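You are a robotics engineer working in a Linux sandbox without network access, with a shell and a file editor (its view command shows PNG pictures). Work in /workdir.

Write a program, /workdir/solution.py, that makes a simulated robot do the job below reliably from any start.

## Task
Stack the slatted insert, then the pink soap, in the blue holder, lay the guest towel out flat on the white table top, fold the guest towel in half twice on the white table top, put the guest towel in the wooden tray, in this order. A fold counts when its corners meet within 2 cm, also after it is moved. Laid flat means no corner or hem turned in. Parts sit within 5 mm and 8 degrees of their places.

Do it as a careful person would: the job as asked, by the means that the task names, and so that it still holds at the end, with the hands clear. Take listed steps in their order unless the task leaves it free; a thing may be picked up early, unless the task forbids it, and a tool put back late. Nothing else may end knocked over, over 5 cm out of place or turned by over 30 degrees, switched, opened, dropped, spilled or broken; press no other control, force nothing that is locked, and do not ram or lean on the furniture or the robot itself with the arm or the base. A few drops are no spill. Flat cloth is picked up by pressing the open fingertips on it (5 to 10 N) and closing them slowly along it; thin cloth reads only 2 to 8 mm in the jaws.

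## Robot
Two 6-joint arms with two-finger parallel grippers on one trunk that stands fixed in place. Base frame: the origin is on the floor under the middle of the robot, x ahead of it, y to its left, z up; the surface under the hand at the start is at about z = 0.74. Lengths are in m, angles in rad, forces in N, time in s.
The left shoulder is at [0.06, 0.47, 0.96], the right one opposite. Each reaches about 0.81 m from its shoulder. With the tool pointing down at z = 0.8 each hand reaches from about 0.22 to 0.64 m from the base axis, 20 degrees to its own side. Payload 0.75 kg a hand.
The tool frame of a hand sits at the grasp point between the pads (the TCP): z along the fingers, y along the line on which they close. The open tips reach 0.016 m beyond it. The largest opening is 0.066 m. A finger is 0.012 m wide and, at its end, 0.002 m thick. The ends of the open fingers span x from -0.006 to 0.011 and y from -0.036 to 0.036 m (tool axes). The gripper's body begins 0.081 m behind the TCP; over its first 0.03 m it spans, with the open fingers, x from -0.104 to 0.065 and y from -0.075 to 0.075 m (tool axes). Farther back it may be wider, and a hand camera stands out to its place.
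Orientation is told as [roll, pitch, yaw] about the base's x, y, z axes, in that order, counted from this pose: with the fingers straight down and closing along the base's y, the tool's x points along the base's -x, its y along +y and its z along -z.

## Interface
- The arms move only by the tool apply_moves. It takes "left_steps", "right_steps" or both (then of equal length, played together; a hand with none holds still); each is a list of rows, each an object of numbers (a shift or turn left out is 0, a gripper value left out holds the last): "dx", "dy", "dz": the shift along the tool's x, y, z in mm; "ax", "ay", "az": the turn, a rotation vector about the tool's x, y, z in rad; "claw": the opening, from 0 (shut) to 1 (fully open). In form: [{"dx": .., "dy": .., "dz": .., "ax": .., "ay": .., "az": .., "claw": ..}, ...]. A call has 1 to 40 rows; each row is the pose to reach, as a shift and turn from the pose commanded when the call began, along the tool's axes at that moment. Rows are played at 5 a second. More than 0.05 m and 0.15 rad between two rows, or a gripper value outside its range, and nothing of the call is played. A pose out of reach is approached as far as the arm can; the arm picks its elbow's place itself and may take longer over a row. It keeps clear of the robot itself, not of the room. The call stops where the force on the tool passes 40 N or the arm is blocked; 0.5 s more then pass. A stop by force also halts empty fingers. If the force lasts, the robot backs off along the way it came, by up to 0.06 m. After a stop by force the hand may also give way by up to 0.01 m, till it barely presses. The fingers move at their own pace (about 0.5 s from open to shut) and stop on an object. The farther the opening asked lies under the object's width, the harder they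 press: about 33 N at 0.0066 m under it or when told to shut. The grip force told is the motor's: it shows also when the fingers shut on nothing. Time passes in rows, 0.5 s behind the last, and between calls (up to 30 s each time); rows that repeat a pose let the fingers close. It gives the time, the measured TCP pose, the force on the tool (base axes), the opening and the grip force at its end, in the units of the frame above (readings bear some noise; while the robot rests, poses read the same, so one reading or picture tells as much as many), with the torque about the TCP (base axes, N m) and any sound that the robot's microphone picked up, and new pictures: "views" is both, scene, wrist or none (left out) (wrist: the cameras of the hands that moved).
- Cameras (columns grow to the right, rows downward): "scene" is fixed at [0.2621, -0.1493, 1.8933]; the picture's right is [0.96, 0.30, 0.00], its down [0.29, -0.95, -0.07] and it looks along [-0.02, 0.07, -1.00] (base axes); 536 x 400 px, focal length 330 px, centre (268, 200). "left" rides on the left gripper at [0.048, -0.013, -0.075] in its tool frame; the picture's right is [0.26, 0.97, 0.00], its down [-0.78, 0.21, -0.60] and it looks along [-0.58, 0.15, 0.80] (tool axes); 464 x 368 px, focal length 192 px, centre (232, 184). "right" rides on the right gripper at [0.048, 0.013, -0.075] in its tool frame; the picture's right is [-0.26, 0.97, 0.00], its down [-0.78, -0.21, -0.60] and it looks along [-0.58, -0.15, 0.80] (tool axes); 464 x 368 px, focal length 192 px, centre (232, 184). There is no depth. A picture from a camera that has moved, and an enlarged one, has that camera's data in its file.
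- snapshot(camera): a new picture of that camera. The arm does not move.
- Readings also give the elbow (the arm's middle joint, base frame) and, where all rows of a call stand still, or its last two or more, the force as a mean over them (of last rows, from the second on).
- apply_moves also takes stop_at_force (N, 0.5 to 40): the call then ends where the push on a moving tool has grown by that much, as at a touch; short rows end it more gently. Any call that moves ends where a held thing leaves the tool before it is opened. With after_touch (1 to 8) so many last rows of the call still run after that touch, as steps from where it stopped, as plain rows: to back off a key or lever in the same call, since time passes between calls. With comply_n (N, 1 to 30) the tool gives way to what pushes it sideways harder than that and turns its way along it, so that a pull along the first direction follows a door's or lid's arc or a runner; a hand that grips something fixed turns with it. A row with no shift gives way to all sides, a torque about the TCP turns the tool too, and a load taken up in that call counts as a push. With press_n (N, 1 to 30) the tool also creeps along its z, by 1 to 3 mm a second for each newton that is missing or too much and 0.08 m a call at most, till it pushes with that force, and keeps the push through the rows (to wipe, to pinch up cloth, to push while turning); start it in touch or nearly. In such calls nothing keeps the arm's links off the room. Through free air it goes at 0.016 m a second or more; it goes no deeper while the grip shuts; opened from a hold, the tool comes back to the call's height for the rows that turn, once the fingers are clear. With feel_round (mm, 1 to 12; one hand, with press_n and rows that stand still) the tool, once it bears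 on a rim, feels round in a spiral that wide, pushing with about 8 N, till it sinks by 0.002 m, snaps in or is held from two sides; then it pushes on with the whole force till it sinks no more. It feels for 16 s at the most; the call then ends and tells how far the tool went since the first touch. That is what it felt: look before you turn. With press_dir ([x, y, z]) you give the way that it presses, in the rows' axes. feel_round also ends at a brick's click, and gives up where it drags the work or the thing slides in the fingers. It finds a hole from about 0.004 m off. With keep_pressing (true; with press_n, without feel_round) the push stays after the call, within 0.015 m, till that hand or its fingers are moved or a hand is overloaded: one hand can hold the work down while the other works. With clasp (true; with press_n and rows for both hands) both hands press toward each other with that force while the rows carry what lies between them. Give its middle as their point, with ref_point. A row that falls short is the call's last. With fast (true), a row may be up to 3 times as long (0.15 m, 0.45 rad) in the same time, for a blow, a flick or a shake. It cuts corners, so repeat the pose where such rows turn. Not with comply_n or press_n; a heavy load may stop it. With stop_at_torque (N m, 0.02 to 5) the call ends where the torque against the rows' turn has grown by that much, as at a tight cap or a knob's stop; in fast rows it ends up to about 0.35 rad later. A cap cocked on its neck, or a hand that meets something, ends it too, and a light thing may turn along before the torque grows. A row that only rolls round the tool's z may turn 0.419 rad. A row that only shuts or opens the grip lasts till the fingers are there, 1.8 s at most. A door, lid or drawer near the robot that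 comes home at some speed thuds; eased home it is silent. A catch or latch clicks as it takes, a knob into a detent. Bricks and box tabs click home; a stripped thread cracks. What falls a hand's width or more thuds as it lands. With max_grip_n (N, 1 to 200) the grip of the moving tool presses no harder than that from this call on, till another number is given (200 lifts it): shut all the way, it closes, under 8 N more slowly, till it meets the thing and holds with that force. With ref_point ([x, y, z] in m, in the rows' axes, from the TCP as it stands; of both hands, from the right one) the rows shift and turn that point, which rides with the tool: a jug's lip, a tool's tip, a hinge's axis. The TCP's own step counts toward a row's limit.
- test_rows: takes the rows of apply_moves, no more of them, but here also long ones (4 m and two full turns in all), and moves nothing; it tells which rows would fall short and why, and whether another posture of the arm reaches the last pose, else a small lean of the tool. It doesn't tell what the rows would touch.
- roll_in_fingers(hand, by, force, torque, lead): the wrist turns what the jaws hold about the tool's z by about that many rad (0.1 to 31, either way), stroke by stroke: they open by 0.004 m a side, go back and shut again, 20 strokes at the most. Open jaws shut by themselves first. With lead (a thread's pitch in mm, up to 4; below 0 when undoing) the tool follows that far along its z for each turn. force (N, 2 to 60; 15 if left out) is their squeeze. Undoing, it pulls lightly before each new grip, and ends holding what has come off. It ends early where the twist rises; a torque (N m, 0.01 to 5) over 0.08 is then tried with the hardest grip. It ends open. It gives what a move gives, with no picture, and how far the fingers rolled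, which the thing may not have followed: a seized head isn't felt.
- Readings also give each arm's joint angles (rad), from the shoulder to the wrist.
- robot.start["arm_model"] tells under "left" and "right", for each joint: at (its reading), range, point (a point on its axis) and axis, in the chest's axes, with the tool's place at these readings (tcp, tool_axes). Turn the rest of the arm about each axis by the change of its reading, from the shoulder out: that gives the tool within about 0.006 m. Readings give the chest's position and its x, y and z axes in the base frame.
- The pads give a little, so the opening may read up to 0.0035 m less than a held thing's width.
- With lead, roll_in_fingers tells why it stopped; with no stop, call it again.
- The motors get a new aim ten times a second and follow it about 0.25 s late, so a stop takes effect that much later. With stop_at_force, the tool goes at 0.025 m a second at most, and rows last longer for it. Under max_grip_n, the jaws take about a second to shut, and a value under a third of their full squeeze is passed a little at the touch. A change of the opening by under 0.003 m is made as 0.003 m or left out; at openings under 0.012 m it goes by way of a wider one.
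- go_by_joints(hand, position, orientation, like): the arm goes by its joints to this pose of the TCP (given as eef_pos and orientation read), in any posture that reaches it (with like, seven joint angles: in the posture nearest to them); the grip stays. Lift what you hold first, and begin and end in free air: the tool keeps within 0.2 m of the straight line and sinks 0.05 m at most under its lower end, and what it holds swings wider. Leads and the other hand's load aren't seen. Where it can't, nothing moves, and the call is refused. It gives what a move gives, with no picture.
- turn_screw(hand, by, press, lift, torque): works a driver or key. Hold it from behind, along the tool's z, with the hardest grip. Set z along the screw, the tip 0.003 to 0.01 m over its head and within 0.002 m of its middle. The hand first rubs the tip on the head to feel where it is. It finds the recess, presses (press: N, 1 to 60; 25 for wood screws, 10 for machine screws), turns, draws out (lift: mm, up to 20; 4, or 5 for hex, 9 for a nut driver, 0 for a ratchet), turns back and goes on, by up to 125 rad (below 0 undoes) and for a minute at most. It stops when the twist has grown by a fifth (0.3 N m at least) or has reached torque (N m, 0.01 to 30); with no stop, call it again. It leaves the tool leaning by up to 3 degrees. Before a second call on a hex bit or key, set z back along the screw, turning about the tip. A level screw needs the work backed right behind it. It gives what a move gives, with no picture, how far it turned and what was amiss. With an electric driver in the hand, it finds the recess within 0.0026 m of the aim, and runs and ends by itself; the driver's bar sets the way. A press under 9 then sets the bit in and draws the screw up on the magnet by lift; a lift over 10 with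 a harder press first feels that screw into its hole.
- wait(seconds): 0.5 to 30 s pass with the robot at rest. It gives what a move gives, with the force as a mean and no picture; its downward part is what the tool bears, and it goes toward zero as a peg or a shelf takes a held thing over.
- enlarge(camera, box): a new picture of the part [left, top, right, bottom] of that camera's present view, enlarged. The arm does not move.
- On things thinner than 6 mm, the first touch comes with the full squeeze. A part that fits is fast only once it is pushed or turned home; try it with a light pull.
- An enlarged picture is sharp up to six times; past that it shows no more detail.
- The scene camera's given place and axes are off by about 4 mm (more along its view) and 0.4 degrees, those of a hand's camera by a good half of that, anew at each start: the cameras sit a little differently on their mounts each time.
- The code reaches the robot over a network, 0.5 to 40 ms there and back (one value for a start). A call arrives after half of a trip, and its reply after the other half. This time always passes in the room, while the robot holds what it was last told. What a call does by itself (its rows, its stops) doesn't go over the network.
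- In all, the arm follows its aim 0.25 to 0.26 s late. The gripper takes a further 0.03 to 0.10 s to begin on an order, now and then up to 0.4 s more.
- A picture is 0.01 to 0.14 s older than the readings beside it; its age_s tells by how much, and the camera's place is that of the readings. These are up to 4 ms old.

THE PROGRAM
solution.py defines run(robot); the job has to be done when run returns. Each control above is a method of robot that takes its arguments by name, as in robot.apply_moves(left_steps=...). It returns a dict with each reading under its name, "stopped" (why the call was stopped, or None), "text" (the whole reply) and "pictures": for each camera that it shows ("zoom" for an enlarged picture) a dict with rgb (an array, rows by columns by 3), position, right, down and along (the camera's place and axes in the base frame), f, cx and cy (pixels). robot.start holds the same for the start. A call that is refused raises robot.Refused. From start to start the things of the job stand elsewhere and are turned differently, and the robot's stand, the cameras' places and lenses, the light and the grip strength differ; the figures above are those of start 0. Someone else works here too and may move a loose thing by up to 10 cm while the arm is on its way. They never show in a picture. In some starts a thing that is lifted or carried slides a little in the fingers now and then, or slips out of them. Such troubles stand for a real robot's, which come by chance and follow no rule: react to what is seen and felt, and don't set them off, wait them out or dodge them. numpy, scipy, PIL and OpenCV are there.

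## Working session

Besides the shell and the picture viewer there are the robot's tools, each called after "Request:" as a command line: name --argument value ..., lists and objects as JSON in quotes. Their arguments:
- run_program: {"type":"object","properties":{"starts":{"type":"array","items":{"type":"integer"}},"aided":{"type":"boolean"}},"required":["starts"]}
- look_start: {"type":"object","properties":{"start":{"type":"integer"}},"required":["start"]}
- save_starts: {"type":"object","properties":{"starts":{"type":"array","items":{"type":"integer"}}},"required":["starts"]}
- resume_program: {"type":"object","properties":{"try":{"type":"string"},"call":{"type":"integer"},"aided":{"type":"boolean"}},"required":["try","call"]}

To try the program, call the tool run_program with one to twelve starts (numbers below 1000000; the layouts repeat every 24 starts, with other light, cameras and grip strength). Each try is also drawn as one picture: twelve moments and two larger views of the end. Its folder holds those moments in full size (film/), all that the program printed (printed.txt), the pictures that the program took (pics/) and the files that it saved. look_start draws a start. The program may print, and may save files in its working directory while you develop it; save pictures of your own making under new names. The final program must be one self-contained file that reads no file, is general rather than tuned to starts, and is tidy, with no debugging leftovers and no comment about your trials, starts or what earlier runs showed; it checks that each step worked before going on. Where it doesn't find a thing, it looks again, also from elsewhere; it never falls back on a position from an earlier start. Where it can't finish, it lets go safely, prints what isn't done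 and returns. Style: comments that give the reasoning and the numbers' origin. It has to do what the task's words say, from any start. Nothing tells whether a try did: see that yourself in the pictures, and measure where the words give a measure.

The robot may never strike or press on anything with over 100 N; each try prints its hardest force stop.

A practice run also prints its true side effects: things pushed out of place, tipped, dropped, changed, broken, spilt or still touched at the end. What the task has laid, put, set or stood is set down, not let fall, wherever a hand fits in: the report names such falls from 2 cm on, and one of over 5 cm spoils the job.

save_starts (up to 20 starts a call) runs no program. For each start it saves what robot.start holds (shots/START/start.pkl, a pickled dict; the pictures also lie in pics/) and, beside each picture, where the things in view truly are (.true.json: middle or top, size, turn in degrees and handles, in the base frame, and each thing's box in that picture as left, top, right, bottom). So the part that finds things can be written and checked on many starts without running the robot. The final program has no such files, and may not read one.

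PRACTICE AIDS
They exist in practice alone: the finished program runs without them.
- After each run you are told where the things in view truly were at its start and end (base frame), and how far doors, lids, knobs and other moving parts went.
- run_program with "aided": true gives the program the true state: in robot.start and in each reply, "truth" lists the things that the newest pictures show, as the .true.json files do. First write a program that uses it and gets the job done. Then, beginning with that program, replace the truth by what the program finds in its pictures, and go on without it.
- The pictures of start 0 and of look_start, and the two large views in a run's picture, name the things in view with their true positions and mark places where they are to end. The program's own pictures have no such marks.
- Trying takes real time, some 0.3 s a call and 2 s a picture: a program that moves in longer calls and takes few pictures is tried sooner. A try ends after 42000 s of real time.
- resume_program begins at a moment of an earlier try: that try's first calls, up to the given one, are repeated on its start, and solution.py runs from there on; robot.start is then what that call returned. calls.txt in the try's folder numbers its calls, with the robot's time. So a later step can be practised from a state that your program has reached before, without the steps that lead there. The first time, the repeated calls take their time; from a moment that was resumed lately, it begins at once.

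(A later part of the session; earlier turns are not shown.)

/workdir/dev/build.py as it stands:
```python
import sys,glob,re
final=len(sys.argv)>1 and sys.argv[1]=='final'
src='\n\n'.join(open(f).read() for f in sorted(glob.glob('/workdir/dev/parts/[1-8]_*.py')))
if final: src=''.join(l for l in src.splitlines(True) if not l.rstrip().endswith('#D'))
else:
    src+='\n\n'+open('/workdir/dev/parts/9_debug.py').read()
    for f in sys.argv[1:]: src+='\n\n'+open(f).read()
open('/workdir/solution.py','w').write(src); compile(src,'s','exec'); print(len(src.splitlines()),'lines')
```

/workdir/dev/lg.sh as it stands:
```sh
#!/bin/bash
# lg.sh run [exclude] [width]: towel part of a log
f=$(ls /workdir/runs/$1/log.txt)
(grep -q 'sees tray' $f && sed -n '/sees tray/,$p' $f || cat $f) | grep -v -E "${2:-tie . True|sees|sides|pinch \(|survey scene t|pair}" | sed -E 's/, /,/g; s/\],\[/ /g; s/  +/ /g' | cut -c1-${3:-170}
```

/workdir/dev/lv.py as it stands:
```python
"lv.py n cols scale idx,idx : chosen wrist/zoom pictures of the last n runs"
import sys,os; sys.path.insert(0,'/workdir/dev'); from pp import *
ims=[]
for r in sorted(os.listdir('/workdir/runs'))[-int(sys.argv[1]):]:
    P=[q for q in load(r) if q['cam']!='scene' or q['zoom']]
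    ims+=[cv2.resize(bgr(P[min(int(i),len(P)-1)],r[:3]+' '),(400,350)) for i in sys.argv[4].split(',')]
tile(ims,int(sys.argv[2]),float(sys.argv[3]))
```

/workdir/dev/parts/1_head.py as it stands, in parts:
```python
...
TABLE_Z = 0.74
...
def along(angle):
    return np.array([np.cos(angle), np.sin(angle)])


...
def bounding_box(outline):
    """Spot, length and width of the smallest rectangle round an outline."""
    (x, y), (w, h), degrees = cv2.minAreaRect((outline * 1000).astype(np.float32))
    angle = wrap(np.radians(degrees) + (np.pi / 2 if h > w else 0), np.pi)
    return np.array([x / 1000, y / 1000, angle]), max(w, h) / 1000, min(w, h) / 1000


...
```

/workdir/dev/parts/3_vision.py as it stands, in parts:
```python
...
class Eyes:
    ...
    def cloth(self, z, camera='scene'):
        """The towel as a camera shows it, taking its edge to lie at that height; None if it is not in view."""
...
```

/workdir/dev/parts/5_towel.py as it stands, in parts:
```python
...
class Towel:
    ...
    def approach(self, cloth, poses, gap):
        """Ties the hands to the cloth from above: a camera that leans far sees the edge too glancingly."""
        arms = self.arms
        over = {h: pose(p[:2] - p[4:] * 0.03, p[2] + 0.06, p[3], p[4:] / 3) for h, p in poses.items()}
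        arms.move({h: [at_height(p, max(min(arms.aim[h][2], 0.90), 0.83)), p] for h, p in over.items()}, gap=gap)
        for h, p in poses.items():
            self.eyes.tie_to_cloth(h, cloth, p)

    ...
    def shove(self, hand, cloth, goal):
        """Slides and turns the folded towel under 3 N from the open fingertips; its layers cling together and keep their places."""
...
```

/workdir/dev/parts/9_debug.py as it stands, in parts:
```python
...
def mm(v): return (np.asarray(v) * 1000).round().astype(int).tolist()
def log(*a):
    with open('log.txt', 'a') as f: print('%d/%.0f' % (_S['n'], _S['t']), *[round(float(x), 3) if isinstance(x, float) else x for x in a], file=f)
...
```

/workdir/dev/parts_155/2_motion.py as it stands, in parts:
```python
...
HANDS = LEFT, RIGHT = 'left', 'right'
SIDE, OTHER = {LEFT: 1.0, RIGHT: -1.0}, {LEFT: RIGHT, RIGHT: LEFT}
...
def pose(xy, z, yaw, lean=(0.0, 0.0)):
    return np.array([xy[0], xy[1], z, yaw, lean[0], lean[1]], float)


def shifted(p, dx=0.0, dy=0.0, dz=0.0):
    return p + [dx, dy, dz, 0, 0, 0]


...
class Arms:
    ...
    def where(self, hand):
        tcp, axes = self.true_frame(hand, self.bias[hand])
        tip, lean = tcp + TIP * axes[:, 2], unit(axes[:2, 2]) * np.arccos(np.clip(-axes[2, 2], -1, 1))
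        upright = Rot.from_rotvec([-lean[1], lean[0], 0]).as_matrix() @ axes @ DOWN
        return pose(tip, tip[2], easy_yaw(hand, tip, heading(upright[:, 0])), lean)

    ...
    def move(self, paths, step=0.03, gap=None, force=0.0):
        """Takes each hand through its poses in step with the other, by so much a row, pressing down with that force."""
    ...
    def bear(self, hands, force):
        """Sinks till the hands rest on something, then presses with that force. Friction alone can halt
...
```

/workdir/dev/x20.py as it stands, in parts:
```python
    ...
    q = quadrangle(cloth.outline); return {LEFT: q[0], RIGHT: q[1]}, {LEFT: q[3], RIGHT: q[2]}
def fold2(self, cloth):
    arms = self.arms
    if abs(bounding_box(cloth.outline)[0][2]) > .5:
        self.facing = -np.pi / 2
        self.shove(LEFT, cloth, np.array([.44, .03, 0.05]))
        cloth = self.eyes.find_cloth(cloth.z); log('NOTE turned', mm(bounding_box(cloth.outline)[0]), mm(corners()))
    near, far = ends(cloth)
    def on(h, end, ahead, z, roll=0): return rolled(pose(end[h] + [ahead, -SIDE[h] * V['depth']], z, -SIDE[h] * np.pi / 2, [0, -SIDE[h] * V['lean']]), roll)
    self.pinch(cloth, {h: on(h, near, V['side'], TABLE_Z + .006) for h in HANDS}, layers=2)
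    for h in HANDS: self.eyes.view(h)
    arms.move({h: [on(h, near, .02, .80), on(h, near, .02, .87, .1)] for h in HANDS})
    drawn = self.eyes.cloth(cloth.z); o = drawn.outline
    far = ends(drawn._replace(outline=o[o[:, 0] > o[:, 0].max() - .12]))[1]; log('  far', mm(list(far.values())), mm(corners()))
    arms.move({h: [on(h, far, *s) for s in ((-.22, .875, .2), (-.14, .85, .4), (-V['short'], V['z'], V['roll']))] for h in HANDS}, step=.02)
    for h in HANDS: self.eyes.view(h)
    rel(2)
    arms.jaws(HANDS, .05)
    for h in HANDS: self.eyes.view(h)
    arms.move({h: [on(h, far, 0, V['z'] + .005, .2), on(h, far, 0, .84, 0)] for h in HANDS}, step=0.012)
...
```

View /workdir/m1.png

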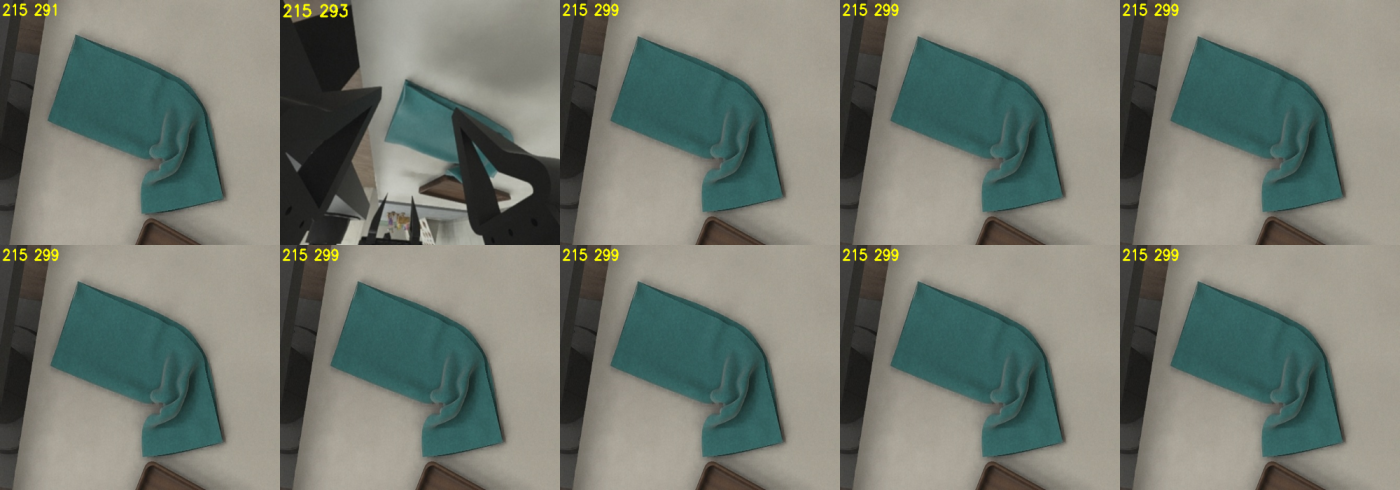

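```bash
cd /workdir; python3 - <<'E'
s=open('dev/x20.py').read()
s=s.replace("""        self.facing = -np.pi / 2
        self.shove(LEFT, cloth, np.array([.44, .03, 0.05]))
""","        wheel(self, cloth, np.array([.445, .04, 0.0]))\n")
s=s.replace("def fold2(","""def wheel(self, cloth, goal):
    arms, spot = self.arms, bounding_box(cloth.outline)[0]
    spot[2] = spot[2] % np.pi - np.pi
    def on(h, s, z, share): return pose(s[:2] - along(s[2]) * SIDE[h] * (0.115 + .006 * share), z, s[2] - SIDE[h] * .6 + .8, along(-SIDE[h] * .9) * (.3 if h == LEFT else .6))
    start = {h: on(h, spot, TABLE_Z + .01, 0) for h in HANDS}
    self.approach(cloth, start, 0.012)
    arms.move({h: shifted(p, dz=.008) for h, p in start.items()}, step=.008)
    arms.bear(HANDS, 3.0)
    arms.move({h: [on(h, spot + (goal - spot) * k, arms.aim[h][2], k) for k in np.linspace(0, 1, 7)[1:]] for h in HANDS}, step=.01, force=3.0)
    log('  wheeled', [mm((arms.where(h) - arms.aim[h])[:3]) for h in HANDS], [arms.reply[h + '_contact_force'] for h in HANDS])
    arms.move({h: shifted(arms.aim[h], dz=.05) for h in HANDS}, step=.015)
def fold2(""")
open('dev/x20.py','w').write(s)
E
python3 dev/build.py dev/x20.py
```

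```text
1504 lines
```

Request:
resume_program --try "201_start3" --call 271 --aided true

```text
start 3: the program ran to its end; ended at 425 s after 40 calls; force stops 0; side effects: none; picture: runs/216_start3/film.png
truly, at the start (base frame, m): soap holder middle [0.629, 0.221, 0.748], turned -28.0 degrees; slatted insert middle [0.513, 0.506, 0.748], turned 166.0 degrees; guest soap middle [0.664, 0.379, 0.753], turned 119.0 degrees; guest towel middle [0.306, 0.349, 0.761], its own corners [[0.305, 0.44, 0.743], [0.262, 0.318, 0.743], [0.317, 0.212, 0.743], [0.381, 0.451, 0.743]], 28% lying open; white table top top [0.57, 0.03, 0.74], turned -90.0 degrees; towel tray top [0.564, -0.248, 0.746], turned -107.0 degrees; wooden tray middle [0.564, -0.248, 0.751], turned -107.0 degrees
truly, at the end (base frame, m): soap holder middle [0.583, 0.459, 0.748], turned -29.0 degrees; slatted insert middle [0.583, 0.46, 0.754], turned 151.0 degrees; guest soap middle [0.582, 0.458, 0.776], turned 151.0 degrees; guest towel middle [0.422, 0.047, 0.746], its own corners [[0.622, 0.107, 0.745], [0.234, 0.124, 0.743], [0.249, 0.123, 0.75], [0.618, 0.105, 0.753]], 51% lying open; white table top top [0.57, 0.03, 0.74], turned -90.0 degrees; towel tray top [0.564, -0.248, 0.746], turned -107.0 degrees
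Setback: the pinch did not take the cloth
```

```bash
cd /workdir; dev/lg.sh $(ls runs | tail -1) 'cloth|sides|tie . True'; python3 dev/lv.py 1 5 .7 3,6,7,8,9,10,11,12,-1
```

```text
273/376 VAR {}
275/376 FOLD1 right [-2,4,6] left [-3,-1,6]
282/385 bear 2.0 [752,755] [12.1,7.0]
284/392 wheeled [[4,3,3 -2,2,2]] [[-1.6,4.2,6.7 -3.7,-3.3,4.0]]
290/400 NOTE turned [445,47,-36] [[647,104,745 251,121,743 252,118,749 643,102,753]]
298/408 bear 2.0 [755,755] [7.3,7.3]
300/410 pinch ('l',[286,99,746,-1571,0,-650 0,2,6],16.0) ('r',[278,1,746,1571,0,650 2,0,7],9.4)
302/416 gaps [59,41]
311/425 REL 2 [234,124,743] [[388,-17,2 15,-1,7 384,-19,10]] max 388
```

View /workdir/m1.png

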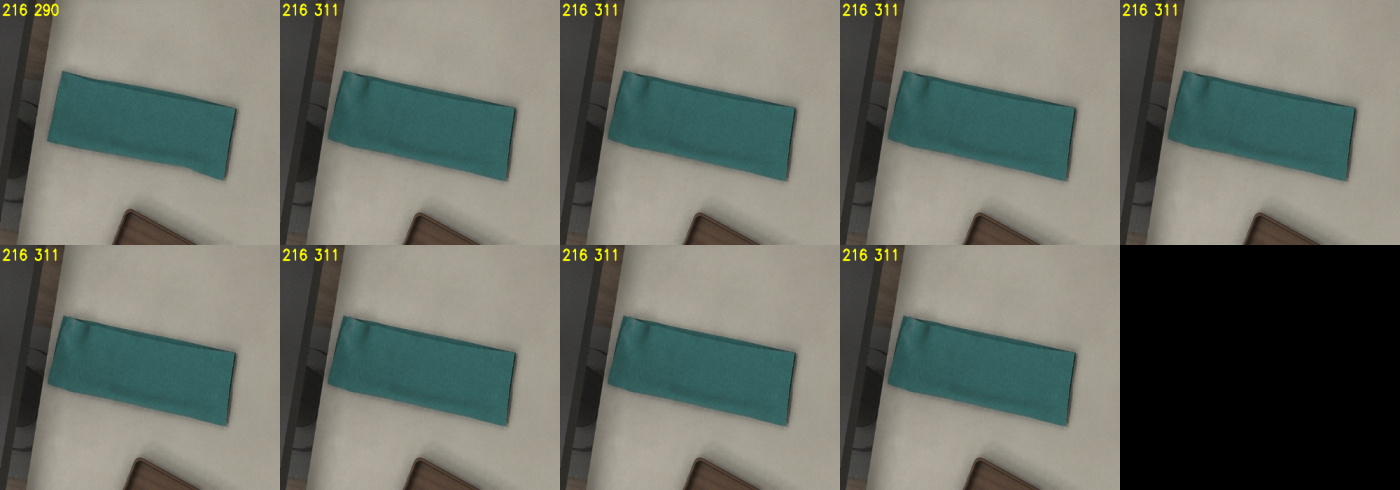

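```bash
cd /workdir; sed -i "s/^VS = .*/VS = [dict(side=.04, depth=.022, short=.062)]/; s/^PTS = \[/PTS = [('216_start3', 290), /" dev/x20.py; python3 dev/build.py dev/x20.py; grep -h "pinch (" runs/21[012]*/log.txt
```

```text
1504 lines
284/386   pinch ('l', [414, 303, 746, -1528, 35, -799], [2, 2, 8], 18.2)
313/445   pinch ('l', [393, 168, 746, -1563, 6, -800], [1, 2, 5], 14.4)
244/364   pinch ('l', [439, 180, 746, -1584, -11, -800], [0, 3, 6], 17.2)
```

Request:
resume_program --try "216_start3" --call 290 --aided true

```text
start 3: the program ran to its end; ended at 433 s after 32 calls; force stops 0; side effects: none; picture: runs/217_start3/film.png
truly, at the start (base frame, m): soap holder middle [0.629, 0.221, 0.748], turned -28.0 degrees; slatted insert middle [0.513, 0.506, 0.748], turned 166.0 degrees; guest soap middle [0.664, 0.379, 0.753], turned 119.0 degrees; guest towel middle [0.306, 0.349, 0.761], its own corners [[0.305, 0.44, 0.743], [0.262, 0.318, 0.743], [0.317, 0.212, 0.743], [0.381, 0.451, 0.743]], 28% lying open; white table top top [0.57, 0.03, 0.74], turned -90.0 degrees; towel tray top [0.564, -0.248, 0.746], turned -107.0 degrees; wooden tray middle [0.564, -0.248, 0.751], turned -107.0 degrees
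truly, at the end (base frame, m): soap holder middle [0.583, 0.459, 0.748], turned -29.0 degrees; slatted insert middle [0.583, 0.46, 0.754], turned 151.0 degrees; guest soap middle [0.582, 0.458, 0.776], turned 151.0 degrees; guest towel middle [0.468, 0.036, 0.752], its own corners [[0.568, 0.103, 0.745], [0.559, 0.086, 0.759], [0.579, 0.076, 0.754], [0.565, 0.102, 0.754]], 27% lying open; white table top top [0.57, 0.03, 0.74], turned -90.0 degrees; towel tray top [0.564, -0.248, 0.746], turned -107.0 degrees
```

```bash
cd /workdir; dev/lg.sh $(ls runs | tail -1) 'cloth|sides|tie . True'; python3 dev/lv.py 1 4 .7 3,4,5,6,7,8,9,-1
```

```text
292/401 VAR {'side': 0.04,'depth': 0.022,'short': 0.062}
294/401 FOLD1 right [-4,-2,8] left [1,-3,6]
301/409 bear 2.0 [756,756] [9.0,8.0]
303/411 pinch ('l',[295,95,746,-1571,0,-650 -1,0,9],14.6) ('r',[287,5,746,1571,0,650 2,0,9],12.4)
305/416 gaps [70,85]
310/418 far [[558,101 549,-35]] [[560,101,745 268,119,842 273,113,857 556,99,753]]
313/422 REL 2 [568,103,745] [[-4,-2,8 -88,-3,15 -77,-12,21]] max 88
322/433 REL 2 [568,103,745] [[11,-27,9 -3,-1,9 -9,-17,14]] max 30
```

View /workdir/m1.png

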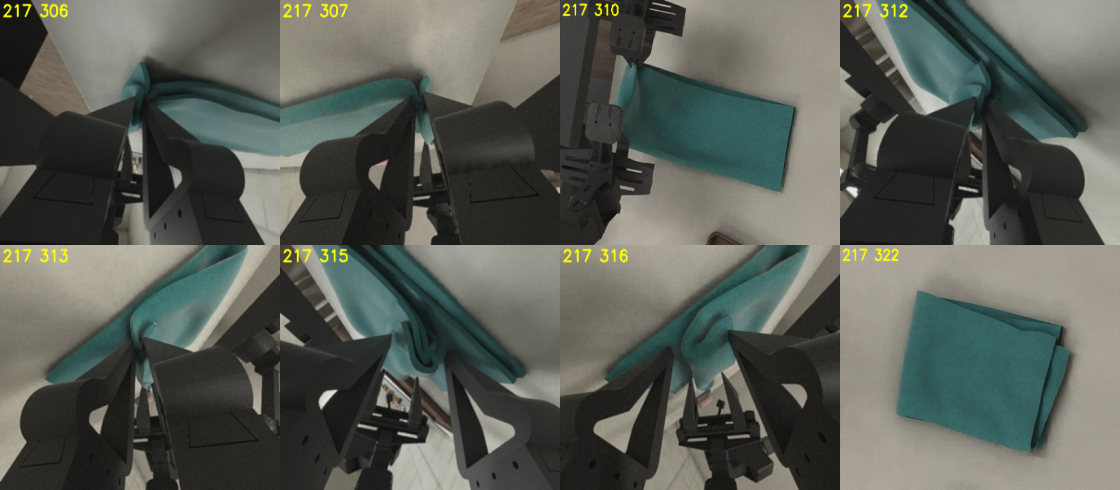

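```bash
cd /workdir; cat dev/parts/1_head.py dev/parts/2_motion.py
```

```text
"""Stack insert and soap in the holder, spread the towel, fold it twice and put it in the tray.

The scene camera's picture is the map; before every touch a hand camera ties the hand to it.
Each stage is a loop of look, act, look again, so a miss, a slip or a moved thing is met by
going on from what is then seen.

A pose is [x, y, z, yaw, lean x, lean y]: the point between the fingertips, the heading of the
gripper's front (the side opposite its camera) and the way in which the fingers lean.
A spot is [x, y, yaw]: the middle of a thing and the heading of its long side.
"""
from collections import namedtuple
from contextlib import suppress
from copy import copy
from itertools import combinations, dropwhile, product

import cv2
import numpy as np
from scipy.ndimage import map_coordinates
from scipy.optimize import least_squares
from scipy.spatial import cKDTree
from scipy.spatial.transform import Rotation as Rot

TABLE_Z = 0.74


class Setback(Exception):
    """A step did not work; the hands let go and the stage looks again."""


# ------------------------------------------------------------------ plane geometry

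def unit(v):
    v = np.asarray(v, float)
    return v / max(np.linalg.norm(v), 1e-9)


def heading(v):
    return float(np.arctan2(v[1], v[0]))


def along(angle):
    return np.array([np.cos(angle), np.sin(angle)])


def across(angle):
    return along(angle + np.pi / 2)


def wrap(angle, period=2 * np.pi):
    return (angle + period / 2) % period - period / 2


def dist(a, b):
    return float(np.hypot(a[0] - b[0], a[1] - b[1]))


def cross(a, b):
    return a[..., 0] * b[..., 1] - a[..., 1] * b[..., 0]


def off_segment(points, a, b):
    """Distances of points from the segment a-b; the arguments broadcast."""
    share = np.sum((points - a) * (b - a), -1) / np.maximum(np.sum((b - a) ** 2, -1), 1e-12)
    return np.linalg.norm(points - a - np.clip(share, 0, 1)[..., None] * (b - a), axis=-1)


def area(outline):
    return cv2.contourArea(outline.astype(np.float32))


def hull(points):
    return points[cv2.convexHull(points.astype(np.float32), returnPoints=False)[:, 0]]


def resampled(outline, spacing):
    ring = np.vstack([outline, outline[:1]])
    run = np.r_[0, np.cumsum(np.linalg.norm(np.diff(ring, axis=0), axis=1))]
    stops = np.arange(0, run[-1], spacing)
    return np.c_[np.interp(stops, run, ring[:, 0]), np.interp(stops, run, ring[:, 1])]


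def fit_line(points):
    """A point on the line and its direction; points over 1.5 mm off count less."""
    vx, vy, x, y = cv2.fitLine((points * 1000).astype(np.float32), cv2.DIST_HUBER, 1.5, 0.01, 0.001).ravel()
    return np.array([x, y], float) / 1000, np.array([vx, vy], float)


def meet(a, b):
    return a[0] + a[1] * cross(b[0] - a[0], b[1]) / (cross(a[1], b[1]) or 1e-9)


def bounding_box(outline):
    """Spot, length and width of the smallest rectangle round an outline."""
    (x, y), (w, h), degrees = cv2.minAreaRect((outline * 1000).astype(np.float32))
    angle = wrap(np.radians(degrees) + (np.pi / 2 if h > w else 0), np.pi)
    return np.array([x / 1000, y / 1000, angle]), max(w, h) / 1000, min(w, h) / 1000


def quadrangle(outline):
    """Where lines through an outline's four sides meet: near left, near right, far right, far left."""
    spot, length, width = bounding_box(outline)
    d, lines = outline - spot[:2], []
    for k in range(4):
        out = along(spot[2] + k * np.pi / 2)
        span, depth = (width, length) if k % 2 == 0 else (length, width)
        side = outline[(d @ out > depth / 4) & (abs(cross(out, d)) < span / 2 - 0.02)]
        lines.append(fit_line(side) if len(side) > 5 else (spot[:2] + out * depth / 2, across(heading(out))))
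    corners = np.array([meet(lines[k - 1], lines[k]) for k in range(4)])
    right, left = (pair[np.argsort(pair[:, 0])] for pair in np.split(corners[np.argsort(corners[:, 1])], 2))
    return np.array([left[0], right[0], right[1], left[1]])
# ------------------------------------------------------------------ the arms

HANDS = LEFT, RIGHT = 'left', 'right'
SIDE, OTHER = {LEFT: 1.0, RIGHT: -1.0}, {LEFT: RIGHT, RIGHT: LEFT}
SHOULDER = {h: np.array([0.06, 0.47 * SIDE[h], 0.96]) for h in HANDS}
UPPER_ARM, FOREARM, WRIST_TO_TCP, ELBOW_BEND = 0.3059, 0.300, 0.1997, 0.1963  # from the arm model's joint points
STRETCH, SHOULDER_STOP = 0.587, 1.21  # the farthest that the wrist gets from the shoulder; that joint's range
TIP, OPEN = 0.016, 0.066  # how far the fingertips reach beyond the TCP; the full opening
DOWN = np.diag([-1.0, 1.0, -1.0])  # the tool's axes at orientation zero
GRIP = 15.0  # N: holds cloth and parts, and neither kinks the one nor dents the other

# Per joint, as measured from commands against readings: the lag by friction (rad) and the stiffness (N m/rad).
FRICTION = np.array([0.005, 0.011, 0.011, 0.002, 0.006, 0.008])
STIFFNESS = np.array([43.0, 265.0, 227.0, 10.4, 37.0, 10.4])
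# An arm's bias is how far its six joints stand from their readings, and how far the map is shifted
# against it. The first row is its spread at the start, the second its change from place to place.
BIAS_SPREAD = np.array([0.020, 0.015, 0.015, 0.070, 0.020, 0.100, 0.008, 0.008, 0.005])
BIAS_DRIFT = np.array([0.002, 0.002, 0.002, 0.008, 0.005, 0.008, 0.002, 0.002, 0.001])


def pose(xy, z, yaw, lean=(0.0, 0.0)):
    return np.array([xy[0], xy[1], z, yaw, lean[0], lean[1]], float)


def shifted(p, dx=0.0, dy=0.0, dz=0.0):
    return p + [dx, dy, dz, 0, 0, 0]


def at_height(p, z):
    return shifted(p, dz=z - p[2])


def azimuth(hand, xy):
    return heading(np.asarray(xy)[:2] - SHOULDER[hand][:2])


def easy_yaw(hand, xy, yaw, period=2 * np.pi):
    """Of the yaws that come to the same, the one that twists the wrist least."""
    return azimuth(hand, xy) + wrap(yaw - azimuth(hand, xy), period)


def frame(p):
    """A pose as TCP and tool axes."""
    axes = (Rot.from_rotvec([p[5], -p[4], 0]) * Rot.from_euler('z', p[3])).as_matrix() @ DOWN
    return p[:3] - TIP * axes[:, 2], axes


def step_between(a, b):
    """Shift and turn from one frame to another, in the first one's axes."""
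    return (b[0] - a[0]) @ a[1], Rot.from_matrix(a[1].T @ b[1]).as_rotvec()


def inverse(hand, tcp, axes):
    w = tcp - WRIST_TO_TCP * axes[:, 2] - SHOULDER[hand]
    elbow = np.arccos(np.clip((w @ w - UPPER_ARM ** 2 - FOREARM ** 2) / (2 * UPPER_ARM * FOREARM), -1, 1))
    upper = np.arctan2(np.hypot(w[0], w[1]), w[2]) - heading([UPPER_ARM, 0] + FOREARM * along(elbow))
    m = Rot.from_euler('ZY', [heading(w), upper + elbow]).as_matrix().T @ axes
    return np.array([heading(w), upper - ELBOW_BEND, elbow + ELBOW_BEND,
                     heading(m[:, 2]), np.arccos(np.clip(m[2, 2], -1, 1)), np.arctan2(m[2, 1], -m[2, 0])])


def forward(hand, q):
    upper = Rot.from_euler('ZY', [q[0], q[1] + ELBOW_BEND]).as_matrix()
    fore = Rot.from_euler('ZY', [q[0], q[1] + q[2]]).as_matrix()
    axes = fore @ Rot.from_euler('ZYZ', q[3:]).as_matrix()
    return SHOULDER[hand] + UPPER_ARM * upper[:, 2] + FOREARM * fore[:, 2] + WRIST_TO_TCP * axes[:, 2], axes


def sag(q):
    """What shoulder and elbow need on top of their angles to carry the arm, fitted to readings at rest."""
    upper, fore = np.sin(q[1] + ELBOW_BEND), np.sin(q[1] + q[2])
    return np.array([0, -0.012 * upper - 0.010 * fore, -0.011 * fore, 0, 0, 0])


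def yielding(hand, q, force):
    """What the joints need on top of their angles to press down with that force."""
    if not force:
        return np.zeros(6)
    levers = (np.array([forward(hand, q + d)[0][2] for d in np.eye(6) * 1e-4]) - forward(hand, q)[0][2]) / 1e-4
    return -force * levers / STIFFNESS


def stretch(hand, p):
    tcp, axes = frame(p)
    return np.linalg.norm(tcp - WRIST_TO_TCP * axes[:, 2] - SHOULDER[hand])


def reachable(hand, p, spare=0.0):
    return stretch(hand, p) <= STRETCH - spare and inverse(hand, *frame(p))[1] <= SHOULDER_STOP


def within_reach(hand, p):
    """The pose, leaning away from the shoulder by as much more as the arm needs to get there."""
    out = np.r_[0, 0, 0, 0, along(azimuth(hand, p))]
    low, high = 0.0, 0.0 if stretch(hand, p) <= STRETCH else 1.3
    while high - low > 1e-3:
        middle = (low + high) / 2
        low, high = (low, middle) if stretch(hand, p + out * middle) <= STRETCH else (middle, high)
    return p + out * high


class Arms:
    """Moves the hands through poses of the map, allowing for soft joints and for false readings."""

    def __init__(self, robot):
        self.robot, self.reply = robot, robot.wait(seconds=0.5)
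        self.bias = {h: np.zeros(9) for h in HANDS}
        self.doubt = {h: np.diag(BIAS_SPREAD ** 2) for h in HANDS}
        self.aim, self.command, self.lag = {}, {}, {}
        self.holding = set()
        for h in HANDS:
            self.anchor(h)

    def reading(self, hand):
        axes = Rot.from_euler('xyz', self.reply[hand + '_orientation']).as_matrix() @ DOWN
        return np.array(self.reply[hand + '_eef_pos'], float), axes

    def true_frame(self, hand, bias):
        tcp, axes = forward(hand, inverse(hand, *self.reading(hand)) + bias[:6])
        return tcp + bias[6:], axes

    def where(self, hand):
        tcp, axes = self.true_frame(hand, self.bias[hand])
        tip, lean = tcp + TIP * axes[:, 2], unit(axes[:2, 2]) * np.arccos(np.clip(-axes[2, 2], -1, 1))
        upright = Rot.from_rotvec([-lean[1], lean[0], 0]).as_matrix() @ axes @ DOWN
        return pose(tip, tip[2], easy_yaw(hand, tip, heading(upright[:, 0])), lean)

    def gap(self, hand):
        return self.reply[hand + '_finger_gap']

    def joints(self, hand, p):
        """What the joints read when the hand is at that pose."""
        bias = self.bias[hand]
        return inverse(hand, *frame(within_reach(hand, shifted(p, *-bias[6:])))) - bias[:6]

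    def anchor(self, hand):
        """Rows count from the commanded pose, which no reading tells; this reckons it from the hand's place."""
        q = inverse(hand, *self.reading(hand))
        self.command[hand], self.aim[hand], self.lag[hand] = forward(hand, q + sag(q)), self.where(hand), np.zeros(6)

    def row(self, hand, goal, gap):
        shift, turn = step_between(self.command[hand], goal)
        row = dict(zip(('dx', 'dy', 'dz', 'ax', 'ay', 'az'), np.r_[shift * 1000, turn].tolist()))
        return row if gap is None else {**row, 'claw': gap / OPEN}

    def play(self, frames, gap=None):
        """Commands a list of frames for each hand, halving steps that are too long for a row. Any stop is a setback."""
        frames, k = {h: [self.command[h]] + f for h, f in frames.items()}, 1
        while k < max(map(len, frames.values())):
            steps = {h: step_between(f[k - 1], f[k]) for h, f in frames.items()}
            if all(np.linalg.norm(shift) < 0.048 and np.linalg.norm(turn) < 0.14 for shift, turn in steps.values()):
                k += 1
                continue
            for h, f in frames.items():
                f.insert(k, ((f[k - 1][0] + f[k][0]) / 2, f[k - 1][1] @ Rot.from_rotvec(steps[h][1] / 2).as_matrix()))
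        for i in range(1, k, 40):
            rows = {h + '_steps': [self.row(h, goal, gap) for goal in f[i:i + 40]] for h, f in frames.items()}
            self.reply = self.robot.apply_moves(max_grip_n=GRIP, **rows)
            stop = self.reply['stopped']
            for h, f in frames.items():
                self.command[h] = f[i:i + 40][-1]
                if stop or any(key.startswith(h + ' hand out of reach') for key in self.reply):
                    log('  !!', h, stop, [v for k, v in self.reply.items() if 'out of reach' in k], self.aim[h], self.where(h))  #D
                    self.anchor(h)
            if stop:
                raise Setback(f'the move stopped: {stop}')

    def move(self, paths, step=0.03, gap=None, force=0.0):
        """Takes each hand through its poses in step with the other, by so much a row, pressing down with that force."""
        paths = {h: np.vstack([self.aim[h], p]) for h, p in paths.items()}
        legs = np.diff(list(paths.values()), axis=1)
        turns = abs(legs[..., 3]) + np.linalg.norm(legs[..., 4:], axis=2)
        counts = np.maximum(np.linalg.norm(legs[..., :3], axis=2) / step, turns / 0.1).max(0).astype(int) + 1
        frames = {h: [] for h in paths}
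        for h, path in paths.items():
            last = self.joints(h, path[0])
            for p in np.vstack([np.linspace(a, b, n + 1)[1:] for a, b, n in zip(path, path[1:], counts)]):
                q = self.joints(h, p)
                self.lag[h] = np.clip(self.lag[h] + (q - last) * 4, -FRICTION, FRICTION)  # lead each joint on its way
                frames[h].append(forward(h, q + sag(q) + self.lag[h] + yielding(h, q, force)))
                last = q
            self.aim[h] = path[-1]
        self.play(frames, gap)

    def settle(self, hand):
        """Nudges the joints that friction has left short, till the hand is within 1.5 mm."""
        for _ in range(3):
            if np.linalg.norm((self.where(hand) - self.aim[hand])[:3]) <= 0.0015:
                break
            want, command = self.joints(hand, self.aim[hand]), inverse(hand, *self.command[hand])
            error = want - inverse(hand, *self.reading(hand))
            breakaway = want + sag(want) + np.sign(error) * FRICTION * 0.8
            goal = np.where((breakaway - command - error) * error > 0, breakaway, command + error)
            self.play({hand: [forward(hand, np.where(abs(error) > 0.0015, goal, command))]})

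    def creep(self, hand, goal, gap):
        """Goes to a pose by 6 mm at a time, each step making up for the height that friction has cost so far."""
        trim = 0.0
        for p in np.linspace(self.aim[hand], goal, int(dist(self.aim[hand], goal) / 0.006) + 2)[1:]:
            self.move({hand: shifted(p, dz=trim)}, gap=gap)
            trim += p[2] - self.where(hand)[2]
        log('  creep', mm(trim), mm(self.where(hand) - goal))  #D

    def bear(self, hands, force):
        """Sinks till the hands rest on something, then presses with that force. Friction alone can halt
        a hand in mid-air, so the push grows from 2 N till a halt comes with a force to show for it."""
        push = 2.0
        for _ in range(25):
            before = {h: self.where(h)[2] for h in hands}
            self.aim.update({h: at_height(self.aim[h], before[h]) for h in hands})
            self.move({h: shifted(self.aim[h], dz=-0.001) for h in hands}, force=push)
            if all(before[h] - self.where(h)[2] < 0.0005 for h in hands):
                if push > 4 or all(self.reply[h + '_contact_force'][2] > 2.2 for h in hands):
                    break
                push += 1.5
        log('  bear', push, mm([self.where(h)[2] for h in hands]), [self.reply[h + '_contact_force'][2] for h in hands])  #D
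        for _ in range(1 + int(force / 10)):  # cloth gives under a hard press, which takes the press away again
            for h in hands:
                self.aim[h], self.lag[h] = at_height(self.aim[h], self.where(h)[2]), np.zeros(6)
            self.move({h: self.aim[h] for h in hands}, force=force)

    def jaws(self, hands, gap):
        self.reply = self.robot.apply_moves(max_grip_n=GRIP, **{h + '_steps': [{'claw': gap / OPEN}] for h in hands})
        self.holding = self.holding - set(hands) if gap else self.holding | set(hands)

    def park(self, hands=HANDS, place=(0.06, 0.25)):
        """Lifts the hands clear and takes them over the robot's own platform, where they hide nothing.
        The last call names the pose outright: that sets the reckoned command right, and unflips a wrist."""
        goals = {h: pose([place[0], place[1] * SIDE[h]], 0.97, -1.2 * SIDE[h]) for h in hands}
        paths = {h: [at_height(self.aim[h], max(self.aim[h][2], 0.87)), at_height((self.aim[h] + p) / 2, p[2]), p]
                 for h, p in goals.items() if dist(self.aim[h], p) > 0.001}
        if paths:
            self.move(paths)
        for h in paths:
            tcp, axes = self.command[h]
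            posture = np.insert(self.joints(h, goals[h]) * [-SIDE[h], 1, 1, -SIDE[h], 1, -SIDE[h]], 2, 0)
            before = self.where(h)  #D
            self.reply = self.robot.go_by_joints(hand=h, position=tcp.tolist(), like=posture.tolist(),
                                                 orientation=Rot.from_matrix(axes @ DOWN).as_euler('xyz').tolist())
            if np.linalg.norm((self.where(h) - before)[:3]) > .004: log('  reanchor', h, mm(self.where(h) - before))  #D

    def let_go(self):
        """Sets down whatever is held, where it is, and parks."""
        for h in HANDS:
            self.aim[h] = self.where(h)
        for h in sorted(self.holding):
            with suppress(Setback, self.robot.Refused):
                if self.gap(h) > 0.001:
                    self.move({h: at_height(self.aim[h], min(self.aim[h][2], 0.78))}, step=0.015)
                if self.gap(h) > 0.03:
                    self.bear([h], 0.0)
            self.jaws([h], min(self.gap(h) + 0.03, OPEN))
        with suppress(Setback, self.robot.Refused):
            self.park()
```

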